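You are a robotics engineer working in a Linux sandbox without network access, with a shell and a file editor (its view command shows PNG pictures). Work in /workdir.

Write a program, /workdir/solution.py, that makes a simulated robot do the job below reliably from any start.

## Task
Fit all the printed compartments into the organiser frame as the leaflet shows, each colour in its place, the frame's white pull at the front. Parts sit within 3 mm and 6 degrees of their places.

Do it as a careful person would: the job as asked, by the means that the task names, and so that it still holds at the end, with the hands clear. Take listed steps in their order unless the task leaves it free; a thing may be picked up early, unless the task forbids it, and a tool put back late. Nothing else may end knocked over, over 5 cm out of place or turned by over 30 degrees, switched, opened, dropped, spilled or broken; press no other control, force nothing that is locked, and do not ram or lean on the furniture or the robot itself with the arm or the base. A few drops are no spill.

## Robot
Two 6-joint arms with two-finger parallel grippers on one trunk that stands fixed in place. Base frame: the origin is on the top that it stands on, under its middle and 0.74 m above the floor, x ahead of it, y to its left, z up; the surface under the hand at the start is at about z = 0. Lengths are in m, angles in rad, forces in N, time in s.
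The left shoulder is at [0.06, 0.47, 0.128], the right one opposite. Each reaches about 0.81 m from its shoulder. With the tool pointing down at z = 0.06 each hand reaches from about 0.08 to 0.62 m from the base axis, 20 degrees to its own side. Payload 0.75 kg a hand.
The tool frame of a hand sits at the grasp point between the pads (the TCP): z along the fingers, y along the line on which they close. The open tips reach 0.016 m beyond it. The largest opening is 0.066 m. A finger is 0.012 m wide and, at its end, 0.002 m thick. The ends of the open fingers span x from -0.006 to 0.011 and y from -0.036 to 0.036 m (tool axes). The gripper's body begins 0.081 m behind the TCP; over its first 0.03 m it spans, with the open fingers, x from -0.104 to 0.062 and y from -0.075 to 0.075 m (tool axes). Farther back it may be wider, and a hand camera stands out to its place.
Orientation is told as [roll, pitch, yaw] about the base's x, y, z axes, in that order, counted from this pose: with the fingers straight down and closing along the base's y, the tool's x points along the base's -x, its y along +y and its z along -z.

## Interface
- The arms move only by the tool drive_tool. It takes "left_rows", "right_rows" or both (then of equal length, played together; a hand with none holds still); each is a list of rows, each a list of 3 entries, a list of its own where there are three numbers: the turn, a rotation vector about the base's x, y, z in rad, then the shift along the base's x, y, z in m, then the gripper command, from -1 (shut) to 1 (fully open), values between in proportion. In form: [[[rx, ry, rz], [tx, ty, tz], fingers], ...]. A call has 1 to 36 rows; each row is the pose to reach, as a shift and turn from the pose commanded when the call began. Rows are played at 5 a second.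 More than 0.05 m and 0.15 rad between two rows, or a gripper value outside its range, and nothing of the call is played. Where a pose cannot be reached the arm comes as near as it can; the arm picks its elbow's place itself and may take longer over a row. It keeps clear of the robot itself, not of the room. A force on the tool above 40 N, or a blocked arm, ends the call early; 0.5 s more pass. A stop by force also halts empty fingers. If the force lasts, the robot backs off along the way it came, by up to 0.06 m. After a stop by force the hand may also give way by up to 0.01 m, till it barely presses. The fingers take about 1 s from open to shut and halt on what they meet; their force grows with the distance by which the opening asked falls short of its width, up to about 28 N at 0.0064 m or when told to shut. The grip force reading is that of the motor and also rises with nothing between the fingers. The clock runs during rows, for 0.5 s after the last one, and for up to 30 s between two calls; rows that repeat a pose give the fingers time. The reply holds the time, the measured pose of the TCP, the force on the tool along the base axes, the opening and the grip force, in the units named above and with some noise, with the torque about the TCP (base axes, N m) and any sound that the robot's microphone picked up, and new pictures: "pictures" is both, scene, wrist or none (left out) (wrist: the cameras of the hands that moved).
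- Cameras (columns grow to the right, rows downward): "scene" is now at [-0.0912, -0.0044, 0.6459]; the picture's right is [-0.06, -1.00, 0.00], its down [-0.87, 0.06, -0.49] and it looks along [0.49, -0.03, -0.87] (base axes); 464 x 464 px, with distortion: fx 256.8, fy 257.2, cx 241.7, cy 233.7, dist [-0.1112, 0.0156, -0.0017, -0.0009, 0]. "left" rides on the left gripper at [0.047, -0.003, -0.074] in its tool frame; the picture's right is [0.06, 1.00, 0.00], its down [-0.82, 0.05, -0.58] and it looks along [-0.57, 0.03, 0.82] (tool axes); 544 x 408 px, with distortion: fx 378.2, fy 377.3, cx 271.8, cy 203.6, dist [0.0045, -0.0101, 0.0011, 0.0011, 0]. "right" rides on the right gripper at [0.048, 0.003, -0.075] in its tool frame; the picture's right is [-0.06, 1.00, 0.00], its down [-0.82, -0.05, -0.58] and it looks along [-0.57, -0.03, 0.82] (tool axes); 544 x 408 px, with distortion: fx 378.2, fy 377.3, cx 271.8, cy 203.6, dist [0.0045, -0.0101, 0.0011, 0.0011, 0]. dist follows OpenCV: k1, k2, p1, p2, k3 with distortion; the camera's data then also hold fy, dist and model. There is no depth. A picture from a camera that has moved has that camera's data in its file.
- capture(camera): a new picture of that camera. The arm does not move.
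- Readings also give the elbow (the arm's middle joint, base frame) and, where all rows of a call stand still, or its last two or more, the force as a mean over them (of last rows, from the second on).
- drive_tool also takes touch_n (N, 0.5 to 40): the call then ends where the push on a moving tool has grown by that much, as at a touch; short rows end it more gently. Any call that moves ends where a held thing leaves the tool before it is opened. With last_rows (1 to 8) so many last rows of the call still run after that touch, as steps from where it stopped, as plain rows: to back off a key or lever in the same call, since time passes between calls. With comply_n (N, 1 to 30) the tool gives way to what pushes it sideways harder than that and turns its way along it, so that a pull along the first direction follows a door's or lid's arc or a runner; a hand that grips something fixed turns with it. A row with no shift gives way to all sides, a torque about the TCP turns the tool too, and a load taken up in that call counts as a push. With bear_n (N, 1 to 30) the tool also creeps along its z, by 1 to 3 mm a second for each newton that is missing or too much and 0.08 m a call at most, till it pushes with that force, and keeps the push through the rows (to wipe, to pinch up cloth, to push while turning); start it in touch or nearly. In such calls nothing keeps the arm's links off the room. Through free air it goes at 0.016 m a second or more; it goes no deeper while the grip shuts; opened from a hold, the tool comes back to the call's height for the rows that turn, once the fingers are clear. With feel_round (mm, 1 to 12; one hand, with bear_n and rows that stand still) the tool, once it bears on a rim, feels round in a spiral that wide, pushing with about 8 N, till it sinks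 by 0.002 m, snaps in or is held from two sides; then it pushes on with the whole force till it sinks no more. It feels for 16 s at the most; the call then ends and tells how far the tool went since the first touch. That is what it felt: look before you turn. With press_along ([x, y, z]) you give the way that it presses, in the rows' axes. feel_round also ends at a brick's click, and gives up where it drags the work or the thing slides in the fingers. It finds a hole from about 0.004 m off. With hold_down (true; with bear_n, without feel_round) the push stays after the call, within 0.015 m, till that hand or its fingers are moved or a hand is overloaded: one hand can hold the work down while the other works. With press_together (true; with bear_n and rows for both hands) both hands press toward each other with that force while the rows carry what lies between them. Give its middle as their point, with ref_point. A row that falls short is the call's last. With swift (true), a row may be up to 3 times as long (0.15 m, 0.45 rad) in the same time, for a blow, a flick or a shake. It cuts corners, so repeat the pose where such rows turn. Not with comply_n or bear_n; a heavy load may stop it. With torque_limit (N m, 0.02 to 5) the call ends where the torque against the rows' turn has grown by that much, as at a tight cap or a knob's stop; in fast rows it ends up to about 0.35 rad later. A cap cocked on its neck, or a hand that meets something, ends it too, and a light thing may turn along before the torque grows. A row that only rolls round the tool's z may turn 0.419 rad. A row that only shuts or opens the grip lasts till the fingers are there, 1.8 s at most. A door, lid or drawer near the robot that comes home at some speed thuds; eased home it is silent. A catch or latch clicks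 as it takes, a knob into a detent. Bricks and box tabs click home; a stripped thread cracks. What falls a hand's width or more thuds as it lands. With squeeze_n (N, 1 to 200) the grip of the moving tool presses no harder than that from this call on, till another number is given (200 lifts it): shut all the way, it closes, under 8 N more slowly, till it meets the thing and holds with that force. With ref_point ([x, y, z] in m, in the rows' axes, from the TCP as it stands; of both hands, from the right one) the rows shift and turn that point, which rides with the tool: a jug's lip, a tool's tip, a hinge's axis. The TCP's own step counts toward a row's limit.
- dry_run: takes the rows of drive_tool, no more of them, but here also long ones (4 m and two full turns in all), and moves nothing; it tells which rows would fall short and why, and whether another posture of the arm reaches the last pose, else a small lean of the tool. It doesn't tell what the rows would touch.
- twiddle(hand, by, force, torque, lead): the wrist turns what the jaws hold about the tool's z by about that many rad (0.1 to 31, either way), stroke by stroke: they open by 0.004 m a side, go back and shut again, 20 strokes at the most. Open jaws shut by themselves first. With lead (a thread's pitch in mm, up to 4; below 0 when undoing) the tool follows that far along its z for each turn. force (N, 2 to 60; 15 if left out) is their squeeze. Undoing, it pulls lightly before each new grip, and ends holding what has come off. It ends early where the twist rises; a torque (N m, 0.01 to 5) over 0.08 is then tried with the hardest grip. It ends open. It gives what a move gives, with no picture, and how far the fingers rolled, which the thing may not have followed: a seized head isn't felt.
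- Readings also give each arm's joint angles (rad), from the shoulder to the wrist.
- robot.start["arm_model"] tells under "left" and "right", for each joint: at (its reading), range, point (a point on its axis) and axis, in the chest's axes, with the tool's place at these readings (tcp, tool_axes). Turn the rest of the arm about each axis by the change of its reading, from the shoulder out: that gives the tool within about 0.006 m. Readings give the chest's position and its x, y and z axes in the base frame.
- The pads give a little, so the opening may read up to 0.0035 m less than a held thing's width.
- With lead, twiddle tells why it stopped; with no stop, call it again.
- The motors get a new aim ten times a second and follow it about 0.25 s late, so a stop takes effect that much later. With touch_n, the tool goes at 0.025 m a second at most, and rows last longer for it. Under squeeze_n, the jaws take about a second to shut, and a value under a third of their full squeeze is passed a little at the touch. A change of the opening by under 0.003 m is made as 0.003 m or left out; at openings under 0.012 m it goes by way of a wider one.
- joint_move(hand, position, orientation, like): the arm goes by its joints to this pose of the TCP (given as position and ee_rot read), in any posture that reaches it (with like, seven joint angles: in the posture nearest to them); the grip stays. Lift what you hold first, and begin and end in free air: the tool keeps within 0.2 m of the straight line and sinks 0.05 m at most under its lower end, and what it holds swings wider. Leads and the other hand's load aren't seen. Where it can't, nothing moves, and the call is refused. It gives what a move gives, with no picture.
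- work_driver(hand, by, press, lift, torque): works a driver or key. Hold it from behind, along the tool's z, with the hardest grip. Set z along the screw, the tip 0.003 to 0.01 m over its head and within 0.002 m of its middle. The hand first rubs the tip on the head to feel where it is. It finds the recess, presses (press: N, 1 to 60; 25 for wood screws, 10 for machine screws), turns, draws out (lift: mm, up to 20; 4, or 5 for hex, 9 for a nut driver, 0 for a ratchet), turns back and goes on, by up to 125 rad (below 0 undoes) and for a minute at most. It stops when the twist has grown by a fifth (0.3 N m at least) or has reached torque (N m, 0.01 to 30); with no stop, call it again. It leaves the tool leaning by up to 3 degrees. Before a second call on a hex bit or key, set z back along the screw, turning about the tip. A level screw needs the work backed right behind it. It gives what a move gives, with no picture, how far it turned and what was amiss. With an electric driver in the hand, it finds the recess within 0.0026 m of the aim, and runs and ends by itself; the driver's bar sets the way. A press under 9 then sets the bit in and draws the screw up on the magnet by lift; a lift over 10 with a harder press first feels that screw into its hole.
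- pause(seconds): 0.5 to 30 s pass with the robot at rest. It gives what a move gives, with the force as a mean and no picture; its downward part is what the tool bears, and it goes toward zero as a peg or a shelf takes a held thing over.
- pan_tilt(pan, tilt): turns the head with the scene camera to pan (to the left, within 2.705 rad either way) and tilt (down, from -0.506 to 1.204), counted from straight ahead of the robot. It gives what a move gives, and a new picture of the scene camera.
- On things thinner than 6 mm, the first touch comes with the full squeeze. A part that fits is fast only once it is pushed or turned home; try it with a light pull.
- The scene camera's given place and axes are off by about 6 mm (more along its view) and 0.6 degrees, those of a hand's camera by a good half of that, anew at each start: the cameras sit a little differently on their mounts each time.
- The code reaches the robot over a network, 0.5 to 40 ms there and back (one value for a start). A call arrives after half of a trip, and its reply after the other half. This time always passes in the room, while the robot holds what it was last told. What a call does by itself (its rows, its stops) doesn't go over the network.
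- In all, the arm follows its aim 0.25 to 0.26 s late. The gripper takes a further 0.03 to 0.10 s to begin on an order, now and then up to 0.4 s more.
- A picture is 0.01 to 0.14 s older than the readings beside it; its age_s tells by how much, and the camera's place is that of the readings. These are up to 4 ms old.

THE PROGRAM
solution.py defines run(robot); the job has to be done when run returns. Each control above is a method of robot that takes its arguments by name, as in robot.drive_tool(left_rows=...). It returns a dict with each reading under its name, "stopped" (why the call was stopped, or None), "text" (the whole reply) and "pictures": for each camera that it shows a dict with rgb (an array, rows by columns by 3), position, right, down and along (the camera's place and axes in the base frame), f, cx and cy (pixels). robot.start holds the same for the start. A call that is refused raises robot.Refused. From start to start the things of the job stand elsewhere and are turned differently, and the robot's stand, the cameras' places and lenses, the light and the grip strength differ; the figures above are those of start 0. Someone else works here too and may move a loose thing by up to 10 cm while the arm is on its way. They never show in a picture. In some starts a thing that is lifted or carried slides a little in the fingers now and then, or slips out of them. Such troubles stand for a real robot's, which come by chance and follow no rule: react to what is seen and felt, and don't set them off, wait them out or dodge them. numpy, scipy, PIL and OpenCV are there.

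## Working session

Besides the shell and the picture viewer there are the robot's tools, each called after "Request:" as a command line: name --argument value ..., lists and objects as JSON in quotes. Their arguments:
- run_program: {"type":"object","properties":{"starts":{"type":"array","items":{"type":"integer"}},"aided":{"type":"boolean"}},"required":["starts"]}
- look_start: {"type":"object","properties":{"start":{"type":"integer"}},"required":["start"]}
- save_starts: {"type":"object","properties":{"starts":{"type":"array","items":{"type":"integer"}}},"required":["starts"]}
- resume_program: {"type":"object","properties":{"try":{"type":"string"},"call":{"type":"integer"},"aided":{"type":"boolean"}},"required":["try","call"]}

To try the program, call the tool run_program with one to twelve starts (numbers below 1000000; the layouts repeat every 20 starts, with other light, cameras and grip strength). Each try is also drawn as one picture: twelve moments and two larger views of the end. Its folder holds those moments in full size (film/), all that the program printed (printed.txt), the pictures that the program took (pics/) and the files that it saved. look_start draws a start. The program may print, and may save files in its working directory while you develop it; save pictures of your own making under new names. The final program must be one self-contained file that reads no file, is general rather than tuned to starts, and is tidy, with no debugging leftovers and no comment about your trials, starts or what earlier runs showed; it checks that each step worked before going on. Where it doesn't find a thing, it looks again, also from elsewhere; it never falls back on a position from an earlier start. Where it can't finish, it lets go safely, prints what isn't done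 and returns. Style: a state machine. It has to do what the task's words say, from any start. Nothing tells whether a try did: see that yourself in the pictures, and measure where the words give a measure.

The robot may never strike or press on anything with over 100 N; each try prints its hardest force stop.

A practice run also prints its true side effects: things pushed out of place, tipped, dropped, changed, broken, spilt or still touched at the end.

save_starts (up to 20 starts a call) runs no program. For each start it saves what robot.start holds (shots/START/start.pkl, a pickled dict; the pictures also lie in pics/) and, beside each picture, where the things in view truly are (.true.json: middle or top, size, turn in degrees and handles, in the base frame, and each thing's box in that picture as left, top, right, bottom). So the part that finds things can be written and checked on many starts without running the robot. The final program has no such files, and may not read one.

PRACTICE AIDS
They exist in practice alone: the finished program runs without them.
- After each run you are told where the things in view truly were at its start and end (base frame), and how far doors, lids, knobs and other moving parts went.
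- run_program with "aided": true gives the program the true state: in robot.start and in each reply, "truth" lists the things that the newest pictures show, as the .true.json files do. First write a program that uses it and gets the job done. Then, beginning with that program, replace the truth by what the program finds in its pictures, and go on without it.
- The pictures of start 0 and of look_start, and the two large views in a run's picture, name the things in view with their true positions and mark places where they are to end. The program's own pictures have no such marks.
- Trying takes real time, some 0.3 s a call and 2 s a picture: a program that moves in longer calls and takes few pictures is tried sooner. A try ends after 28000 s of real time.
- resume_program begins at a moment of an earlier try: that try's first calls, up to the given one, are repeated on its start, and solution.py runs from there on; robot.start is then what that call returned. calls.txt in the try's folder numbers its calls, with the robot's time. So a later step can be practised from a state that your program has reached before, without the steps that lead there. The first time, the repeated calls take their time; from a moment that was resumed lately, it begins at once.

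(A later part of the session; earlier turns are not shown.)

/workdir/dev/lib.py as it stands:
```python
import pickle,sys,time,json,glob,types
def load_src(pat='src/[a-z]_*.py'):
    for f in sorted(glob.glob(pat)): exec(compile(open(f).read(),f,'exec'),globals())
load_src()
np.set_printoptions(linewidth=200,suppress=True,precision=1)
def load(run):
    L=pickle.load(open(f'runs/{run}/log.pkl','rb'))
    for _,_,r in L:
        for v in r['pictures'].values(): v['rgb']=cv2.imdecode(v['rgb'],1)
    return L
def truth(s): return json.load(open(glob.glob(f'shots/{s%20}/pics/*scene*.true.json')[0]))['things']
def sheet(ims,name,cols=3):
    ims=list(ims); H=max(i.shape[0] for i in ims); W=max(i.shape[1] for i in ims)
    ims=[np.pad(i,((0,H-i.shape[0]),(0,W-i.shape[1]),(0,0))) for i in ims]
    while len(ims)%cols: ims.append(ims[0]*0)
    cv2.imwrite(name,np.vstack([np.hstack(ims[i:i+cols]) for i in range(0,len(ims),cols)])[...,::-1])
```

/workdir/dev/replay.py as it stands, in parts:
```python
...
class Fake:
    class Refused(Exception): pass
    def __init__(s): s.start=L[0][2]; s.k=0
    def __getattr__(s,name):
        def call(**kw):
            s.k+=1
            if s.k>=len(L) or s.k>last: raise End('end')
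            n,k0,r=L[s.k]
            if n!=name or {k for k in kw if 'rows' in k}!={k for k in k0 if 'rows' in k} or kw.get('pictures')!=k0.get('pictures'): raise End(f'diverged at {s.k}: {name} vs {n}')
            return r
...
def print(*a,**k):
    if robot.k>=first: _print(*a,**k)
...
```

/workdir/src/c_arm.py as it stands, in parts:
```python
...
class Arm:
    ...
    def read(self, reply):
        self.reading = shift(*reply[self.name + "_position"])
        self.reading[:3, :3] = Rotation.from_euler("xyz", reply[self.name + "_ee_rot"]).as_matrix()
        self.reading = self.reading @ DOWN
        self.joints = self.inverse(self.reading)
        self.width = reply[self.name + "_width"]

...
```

View /workdir/runs/013_start12/film.png

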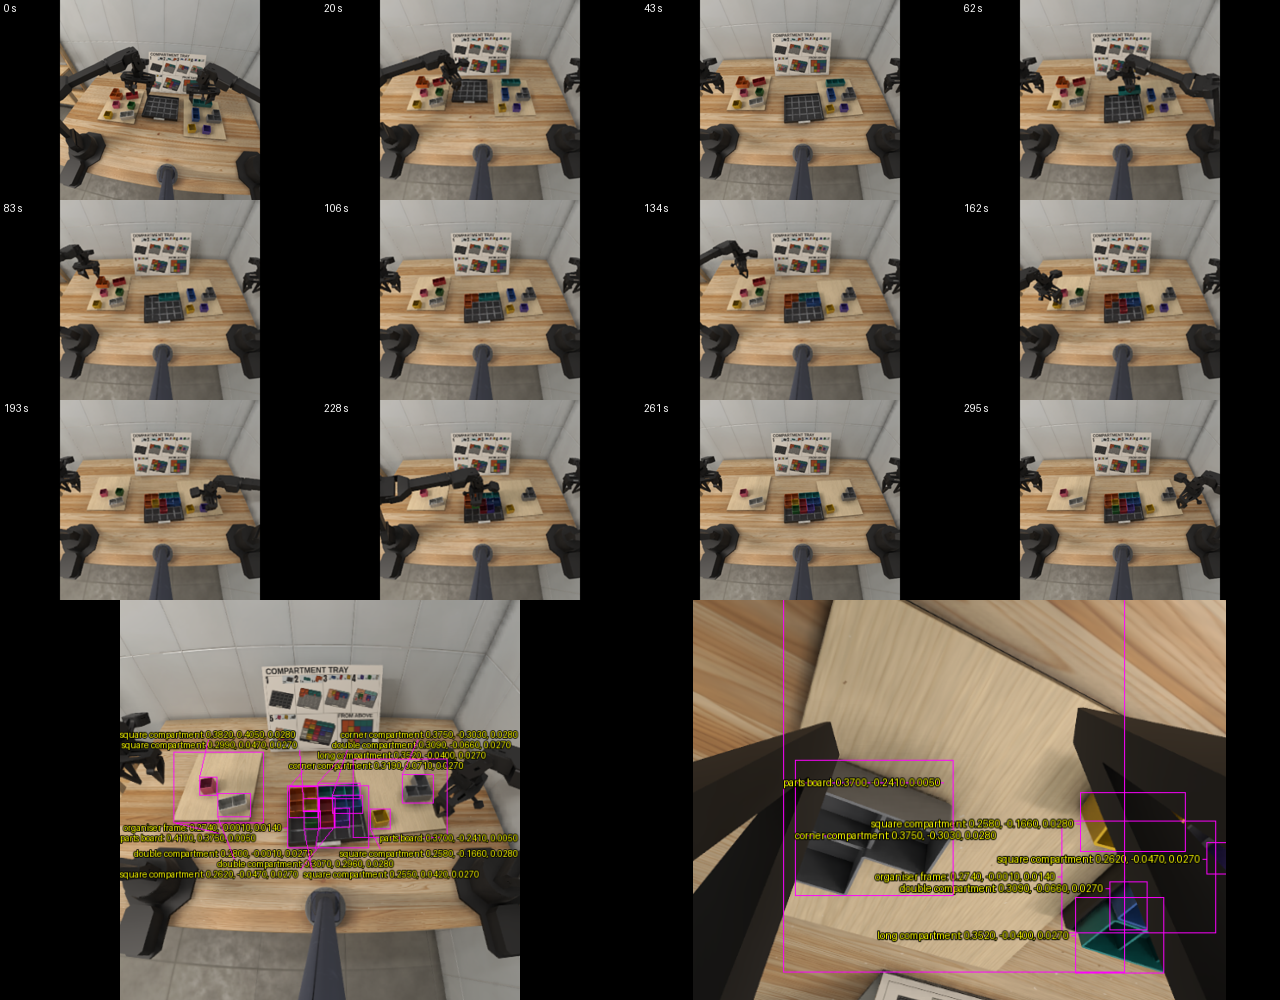

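```bash
cd /workdir; sed -i 's/    def __init__(s): s.start=L\[0\]\[2\]; s.k=0/    def __init__(s): s.start=L[0][2]; s.k=0\n    log=property(lambda s: range(s.k+1))/' dev/replay.py; cat > dev/q7.py <<'E'
exec(open('dev/lib.py').read())
np.set_printoptions(precision=3)
for rn,ks in (('013_start6',(126,130)),('013_start10',(56,)),('013_start12',(11,12))):
    L=load(rn)
    for k in ks:
        n,kw,r=L[k]; side='left' if 'left_rows' in kw else 'right'
        print(rn,k,[l for l in r['text'].split('\n') if 'reach' in l or 'stopped' in l], np.array(r[side+'_joint angles']), r[side+'_elbow'])
E
python dev/q7.py; python dev/replay.py 013_start12 16 5,15 0 2>&1 | grep -v "fit fit_\|search" | tail -20
```

```text
013_start6 126 ["right hand out of reach, approached as far as the arm can: row 12 (row 12: the arm would meet the robot's body; short by 0.015 m and 0.0 rad)"] [ 1.342  0.646  0.     0.986 -0.014  1.522  1.349] [0.1121, -0.248, 0.3321]
013_start6 130 ["right hand out of reach, approached as far as the arm can: row 18 (row 18: the arm would meet the robot's body; short by 0.029 m and 0.0 rad)"] [ 1.337  0.583  0.     1.086 -0.017  1.492  1.347] [0.1099, -0.2611, 0.3461]
013_start10 56 ["left hand out of reach, approached as far as the arm can: row 13 (row 13: the arm would meet the robot's body; short by 0.01 m and 0.017 rad)"] [ 1.342  0.831  0.     0.661 -0.325  1.555  1.278] [0.1189, 0.215, 0.2859]
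013_start12 11 [] [ 1.03   0.368  0.     1.756 -0.003  1.045  1.147] [0.144, 0.3301, 0.386]
013_start12 12 ["left hand out of reach, approached as far as the arm can: row 1 (row 1: the arm can't take that pose from this posture; short by 0.0 m and 0.052 rad)"] [ 1.028  0.37   0.     1.756 -0.003  1.045  1.147] [0.145, 0.33, 0.386]
   [5] fit update n2308 sup 0.66 cnt 775 [-0.  -0.  -1.  -0.4  7.7 -0. ] spread 0.10 0.67
   [5] fit find_boards n374 sup 0.91 cnt 296 [ 0.   0.  -0.  -7.5 -5.1 -0. ] spread 0.12 0.66
   [5] fit find_boards n374 sup 0.20 cnt 58 [ 0.   0.  -0.2 -4.9 25.4 -0. ] spread 0.30 1.04
[6] travel l at [343. 168. 149.] err [ 0.6  1.  -0.2 -3.7  3.6 -5.8] w66.0
   [6] fit sight_frame n2308 sup 0.62 cnt 646 [-1.1  0.2 -0.6  5.   7.5 -1.2] spread 0.07 0.12
   [6] fit sight_frame n2308 sup 0.62 cnt 646 [-0. -0.  0.  0.  0. -0.] spread 0.07 0.12
   [6] fit sight_frame n2308 sup 0.62 cnt 646 [ 0.  0. -0. -0. -0.  0.] spread 0.07 0.12
[7] travel l at [429. 207. 100.] err [ 0.9 -0.7  0.3  5.1  0.8 -1.5] w24.2
[8] slide_frame l at [423. 205.  67.] err [ 0.   0.1 -0.  -2.3  0.4  1.5] w24.2
[9] slide_frame l at [425. 203.  30.] err [ 0.1 -0.2 -0.1 -0.  -0.9 -0.5] w24.2
[11] slide_frame l at [276. 116.  29.] err [ 1.  -0.3  3.   7.1  8.8 -1.6] w4.7
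13 slide_frame: the left arm stopped: out of reach
[13] park l at [265. 445. 205.] err [ -0.8   0.1  -0.   -5.3 -14.5   5.2] w23.9
   [15] fit update n2308 sup 0.71 cnt 1006 [-0.   0.   0.  -1.7  6.  -0. ] spread 0.07 0.54
[16] travel r at [237. -76. 148.] err [-0.8  0.5 -0.1 -0.  -1.2 -6.6] w66.0
   [16] fit sight_frame n2308 sup 0.74 cnt 805 [-5.4  1.5  0.9  1.9  8.4 -0.7] spread 0.07 0.09
   [16] fit sight_frame n2308 sup 0.74 cnt 805 [-0.  0.  0.  0. -0.  0.] spread 0.07 0.09
   [16] fit sight_frame n2308 sup 0.74 cnt 804 [ 0.  0. -0. -0.  0.  0.] spread 0.07 0.09
end
[array([-0. , -0.2,  0.2,  0.7, -0.8,  2.5]), array([ 0. ,  0.1, -0.1, -5.3, -1.1,  0.2])] [array([0.4, 0.1], dtype=float32), array([ 4. , -0.1], dtype=float32)]
```

View /workdir/dev/a.png

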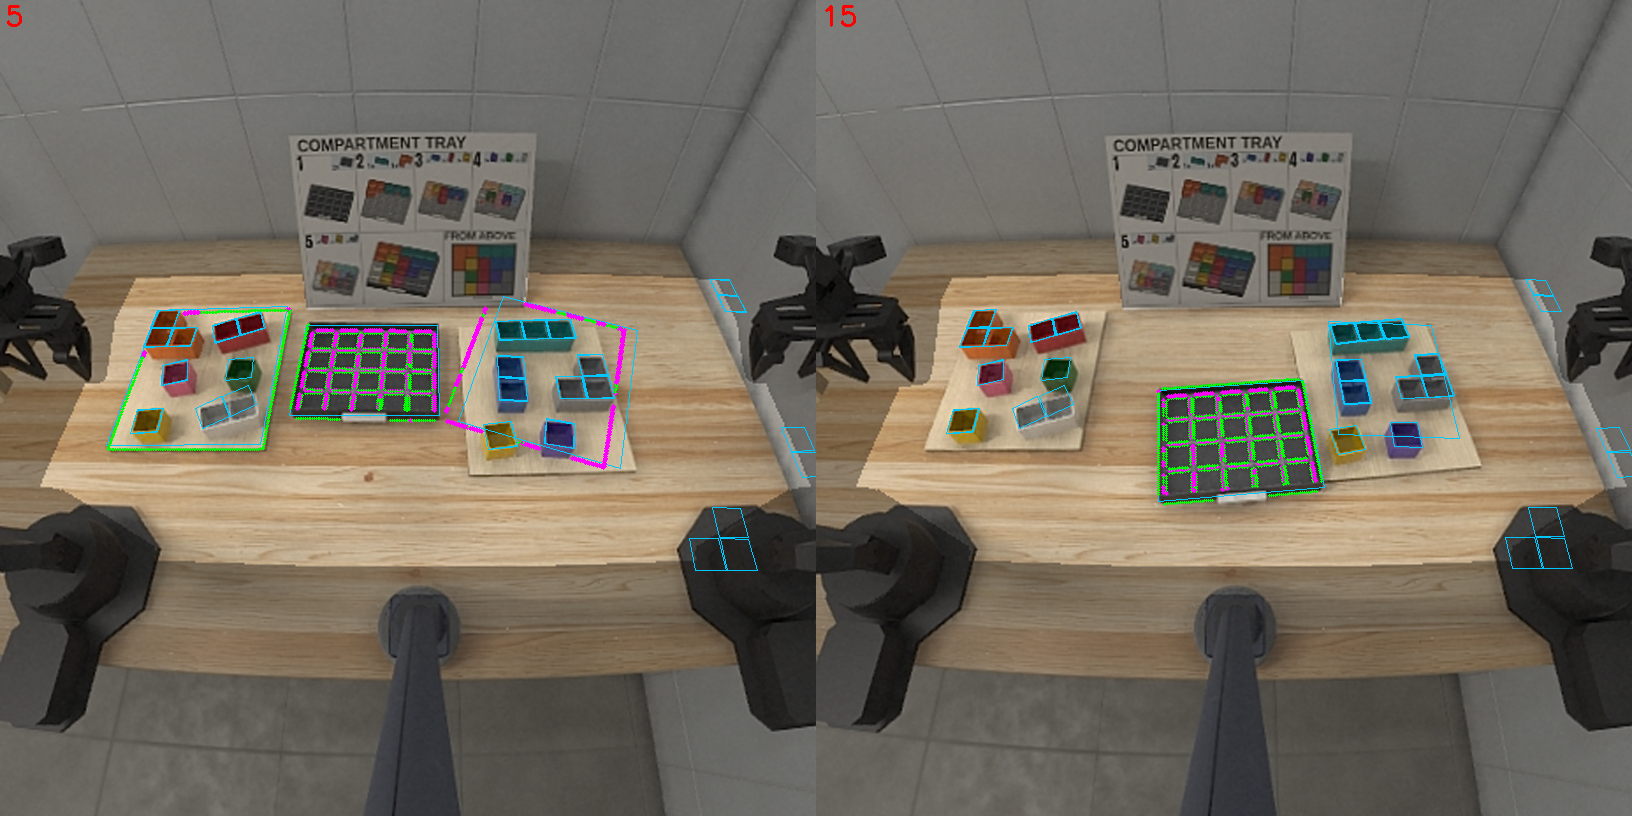

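```bash
cd /workdir; python dev/replay.py 013_start9 32 16,22,29 14 2>&1 | grep -v "fit sight_\|fit_part" | tail -32; cp dev/a.png dev/b.png;  python dev/replay.py 013_start15 31 30 30 2>&1 | tail -8; python -c "
import cv2,numpy as np
a=cv2.imread('dev/a.png');b=cv2.imread('dev/b.png'); b[612:,816:]=a[:612,:816]; cv2.imwrite('dev/a.png',b)"
```

```text
   [15] fit update n2308 sup 0.68 cnt 961 [ 0.  -0.   0.4  0.7  6.9  0. ] spread 0.07 0.53
[16] travel r at [227. -83. 150.] err [-0.2  0.3  0.1 -1.1 -1.7 -4.2] w66.0
   [16] search 0.75 [-19.    7.8   0. ]
   [16] fit fit_frame n2308 sup 0.69 cnt 812 [ 0. -0. -0. -0. -0. -0.] spread 0.07 0.20
[17] travel r at [ 486. -363.  131.] err [ 0.8  1.5 -0.4 -0.5 -0.5 -1.8] w66.0
   [17] search 0.79 [-18.9  23.2   0. ]
[18] grip r at [ 467. -288.   76.] err [-0.2 -0.2  0.4 -1.2  2.5 -0.9] w66.0
[19] grip r at [ 466. -285.   68.] err [ 0.3 -0.   0.1 -0.6 -1.1 -1. ] w66.0
[20] grip r at [ 468. -285.   52.] err [-0.6  0.  -0.2  0.5 -0.5  1.3] w66.0
[22] travel r at [310. -34. 121.] err [-1.2 -0.4  0.1 -1.1  1.2  0.1] w42.6
   [22] fit fit_frame n2308 sup 0.72 cnt 151 [-0.2  0.  -0.1 -0.7 -1.   0.7] spread 0.23 0.68
[23] ease r at [314. -39.  91.] err [ 0.4  0.2 -0.2  3.7 -2.3 -2.8] w42.6
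   [23] fit fit_frame n2308 sup 0.72 cnt 150 [ 0.   0.2  0.1  0.3  0.3 -0.3] spread 0.22 0.55
[24] ease r at [311. -37.  95.] err [-0.2 -0.2  0.2  0.3 -1.1  1.1] w42.6
   [24] fit fit_frame n2308 sup 0.71 cnt 154 [ 0.1  0.1  0.   0.2 -0.1  0.1] spread 0.23 0.56
[25] insert r at [311. -35.  75.] err [-0.1 -0.1 -0.3 -0.2  1.   1. ] w42.6
[26] lower r at [311. -35.  50.] err [ 0.3 -0.2 -0.3  0.   1.   3. ] w42.6
   [26] fit fit_frame n2308 sup 0.51 cnt 114 [ 0.1 -0.   0.   0.3  0.1 -0.2] spread 0.31 0.32
[28] release r at [311. -34. 100.] err [-0.4  0.3 -0.3  0.5  1.5  0. ] w53.7
   [28] fit fit_frame n2308 sup 0.60 cnt 274 [ 0.1 -0.2 -0.2 -0.6 -0.2 -0.1] spread 0.13 0.22
[29] park r at [ 267. -457.  211.] err [-1.  -1.   0.1 -2.9  2.8 11.3] w53.7
[30] travel l at [214.  83. 148.] err [ 0.8 -0.2 -0.1  1.2  1.3 -6.5] w66.0
   [30] search 0.73 [-1.7  7.8 -2. ]
   [30] fit fit_frame n2616 sup 0.71 cnt 886 [-0. -0. -0. -0.  0. -0.] spread 0.07 0.18
[31] travel l at [408. 344. 144.] err [ 0.   0.2  0.  -2.2  0.5  2.2] w66.0
   [31] search 0.93 [ 2.  -7.9 -1. ]
[32] grip l at [492. 350.  78.] err [-0.1 -0.4  0.   0.3 -1.3 -1.1] w66.0
end
[array([-0. ,  0.1, -0.5, -0.7, -0.2,  0.5]), array([ 0. , -0.3,  0.1,  0.9,  1.4,  0.4])] [array([-2.9,  1.2], dtype=float32), array([-3.6, -1. ], dtype=float32)]
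[30] travel l at [466. 370. 139.] err [ 1.2  2.3 -0.1 -3.2  0.9 -2.5] w66.0
   [30] search 0.53 [-2.  -3.9 -2. ]
   [30] fit fit_part n308 sup 0.50 cnt 104 [-0.3  0.2  1.   1.9 -0.4 -4.1] spread 0.50 0.21
   [30] fit fit_part n308 sup 0.53 cnt 111 [ 0.4  1.2  1.3  3.8  0.6 -9. ] spread 0.43 0.21
31 approach: the orange part is not where it was
[31] park l at [272. 459. 208.] err [-0.9  2.   0.2  1.7 -0.9  8. ] w66.0
end
[array([ 0. , -0.4,  0.5, -1.5,  0. , -2.4]), array([-0.1,  0. ,  0.3,  1.5, -0.9, -1.3])] [array([ 0.9, -0.5], dtype=float32), array([10.5, -1.8], dtype=float32)]Traceback (most recent call last):
  File "<string>", line 3, in <module>
    a=cv2.imread('dev/a.png');b=cv2.imread('dev/b.png'); b[612:,816:]=a[:612,:816]; cv2.imwrite('dev/a.png',b)
                                                         ~^^^^^^^^^^^
ValueError: could not broadcast input array from shape (612,816,3) into shape (0,816,3)
```

View /workdir/dev/a.png

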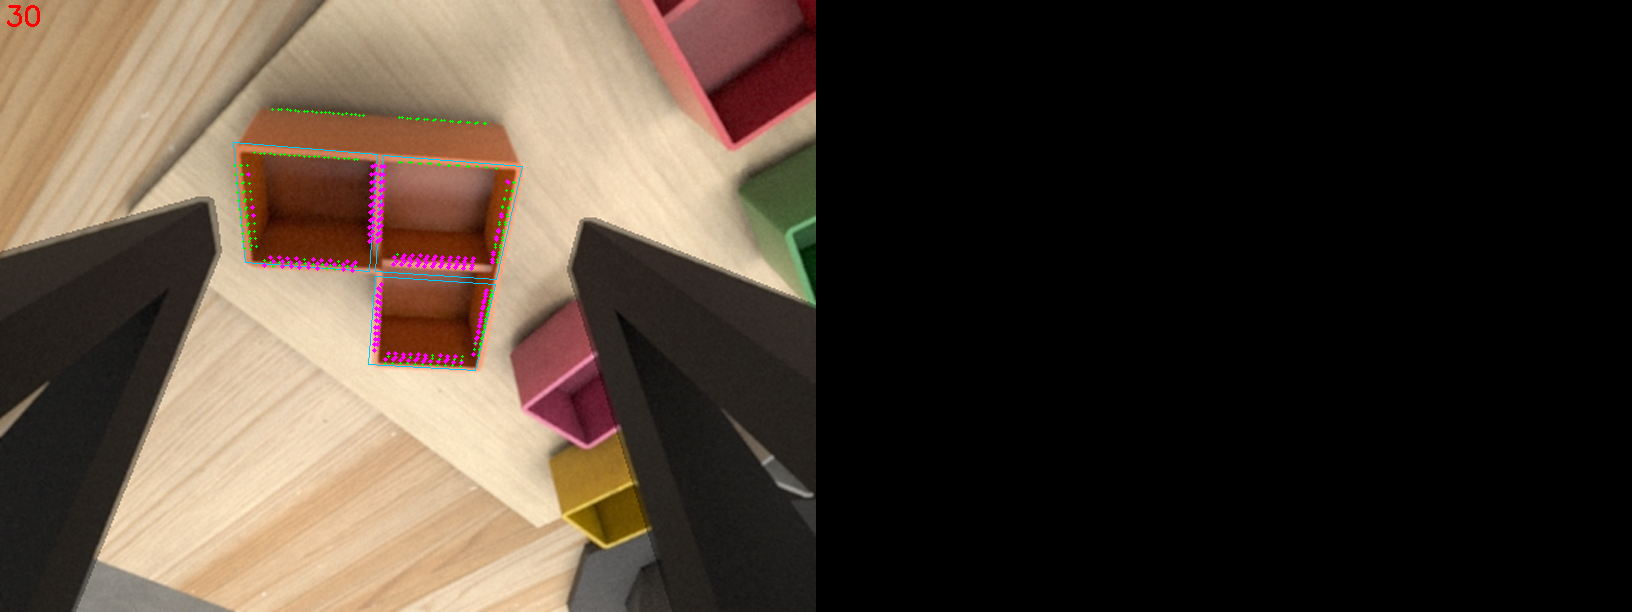

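```bash
cd /workdir; cat > dev/show.py <<'E'
exec(open('dev/lib.py').read())
L=load(sys.argv[1]); a,b=int(sys.argv[2]),int(sys.argv[3]); z=float(sys.argv[4]) if len(sys.argv)>4 else .7; ims=[]
for k in range(a,min(b+1,len(L))):
    for n,v in L[k][2]['pictures'].items():
        im=cv2.resize((255*(v['rgb']/255.)**.8).astype('u1'),None,fx=z,fy=z,interpolation=cv2.INTER_AREA); cv2.putText(im,f'{k}{n[0]}',(5,20),0,.7,(255,0,0),2); ims.append(im)
sheet(ims,'dev/a.png',int(1700/(544*z)))
E
python dev/show.py 013_start9 22 64 0.55; python dev/replay.py 013_start9 61 "" 33 2>&1 | grep -v "fit sight_\|fit_part" | cut -c1-110| head -50
```

```text
[33] grip l at [491. 352.  51.] err [ 0.1 -0.1  0.3 -0.3  0.2 -0.7] w66.0
[35] travel l at [313.  50. 114.] err [ 0.3  1.2 -0.3  0.3 -0.9 -3.7] w42.9
   [35] fit fit_frame n2616 sup 0.49 cnt 122 [-0.2 -0.1  0.1 -0.3  0.4 -0.4] spread 0.16 0.51
[36] ease l at [315.  54.  90.] err [-0.3 -0.3  0.3  1.9  1.7  0.8] w42.9
   [36] fit fit_frame n2616 sup 0.56 cnt 147 [-0.1  0.2 -0.   0.6  0.2 -0.4] spread 0.13 0.40
[37] insert l at [315.  52.  83.] err [-1.  -0.9  0.2  1.7 -0.9 13.4] w42.6
   [38] fit fit_frame n2616 sup 0.56 cnt 145 [ 0.2  0.2 -0.1  1.   0.1  0.4] spread 0.12 0.37
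[39] insert l at [316.  53.  92.] err [-0.1  0.  -0.1  0.1  0.7  3.1] w42.6
[40] ease l at [314.  55.  90.] err [-0.2  0.  -0.1  0.4 -0.   0.7] w42.6
   [40] fit fit_frame n2616 sup 0.57 cnt 154 [-0.3 -0.2  0.2 -1.3  0.1 -0.6] spread 0.13 0.38
[41] insert l at [314.  53.  84.] err [-0.9 -0.7 -0.   1.6 -1.3 13.8] w42.6
   [42] fit fit_frame n2616 sup 0.57 cnt 148 [ 0.3 -0.  -0.1  0.4 -0.2  0.8] spread 0.12 0.36
[43] insert l at [312.  54.  88.] err [ 0.5  0.4 -0.1 -2.4  1.  -2. ] w42.6
[44] ease l at [309.  55.  90.] err [ 0.1  0.2 -0.1 -2.6 -0.1  0.2] w42.6
   [44] fit fit_frame n2616 sup 0.55 cnt 154 [-0.1  0.1  0.1 -0.3 -0.  -0. ] spread 0.12 0.36
[45] insert l at [312.  52.  84.] err [-1.3 -0.7 -0.1  0.2 -2.7 13.1] w42.6
   [46] fit fit_frame n2616 sup 0.51 cnt 135 [ 0.2  0.1 -0.1  1.   0.1  0.3] spread 0.12 0.38
[47] insert l at [312.  53.  89.] err [-0.  -0.   0.2  0.2  1.5 -0.6] w42.6
[48] ease l at [315.  57.  89.] err [ 0.1 -0.   0.   0.1  0.9 -1.3] w42.6
   [48] fit fit_frame n2616 sup 0.55 cnt 140 [-0.2  0.1 -0.  -0.3 -0.2 -0.7] spread 0.13 0.40
[49] insert l at [317.  54.  84.] err [-1.  -0.6  0.4  2.5 -2.2 13.5] w42.6
   [50] fit fit_frame n2616 sup 0.51 cnt 124 [ 0.2  0.2 -0.1  1.  -0.1  0.6] spread 0.12 0.38
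[51] insert l at [319.  53.  94.] err [-0.4 -0.2  0.3  2.   0.3  4.5] w42.6
[52] ease l at [315.  57.  90.] err [-0.1 -0.2  0.1  1.1 -0.2  0. ] w42.6
   [52] fit fit_frame n2616 sup 0.52 cnt 129 [-0.1 -0.1 -0.1 -0.2 -0.2 -0.1] spread 0.12 0.38
[53] insert l at [315.  56.  84.] err [-0.9 -0.6  0.2  2.1 -1.8 13.3] w42.6
   [54] fit fit_frame n2616 sup 0.46 cnt 116 [ 0.2 -0.  -0.   0.6  0.3  0.7] spread 0.14 0.38
[55] insert l at [314.  56.  92.] err [-0.1  0.2 -0.3 -1.5  1.5  2.2] w42.6
[56] ease l at [314.  57.  91.] err [ 0.1  0.1 -0.3  1.   1.6  1. ] w42.6
   [56] fit fit_frame n2616 sup 0.56 cnt 145 [-0.3  0.1  0.1 -0.7  0.  -1. ] spread 0.12 0.38
[57] ease l at [313.  54.  89.] err [-0.2  0.2  0.3  0.3 -2.2 -0.3] w42.6
   [57] fit fit_frame n2616 sup 0.52 cnt 127 [-0.   0.1 -0.   0.   0.2  0.2] spread 0.12 0.36
[58] ease l at [313.  58.  90.] err [ 0.3 -0.2 -0.1  0.1  1.9  0.3] w42.6
   [58] fit fit_frame n2616 sup 0.49 cnt 126 [ 0.   0.   0.2 -0.1 -0.3 -0.4] spread 0.12 0.40
[59] insert l at [314.  53.  83.] err [-1.4 -0.8  0.4  1.6 -3.  13.1] w42.6
   [60] fit fit_frame n2616 sup 0.41 cnt 100 [ 0.1 -0.  -0.2  0.4 -0.1  0.5] spread 0.17 0.40
   [60] fit fit_frame n2616 sup 0.42 cnt 101 [ 0.2  0.  -0.2  0.5 -0.1  0.5] spread 0.16 0.40
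61 insert: the frame is not where it was
[61] park l at [268. 457. 208.] err [ 0.6 -0.3 -0.1 -1.6 -3.   7.6] w42.6
end
[array([-0. , -0.1, -0.3, -0.6, -0.4,  0.4]), array([ 0. , -0.3,  0.1,  0.9,  1.4,  0.4])] [array([-2.9,  1.2]
```

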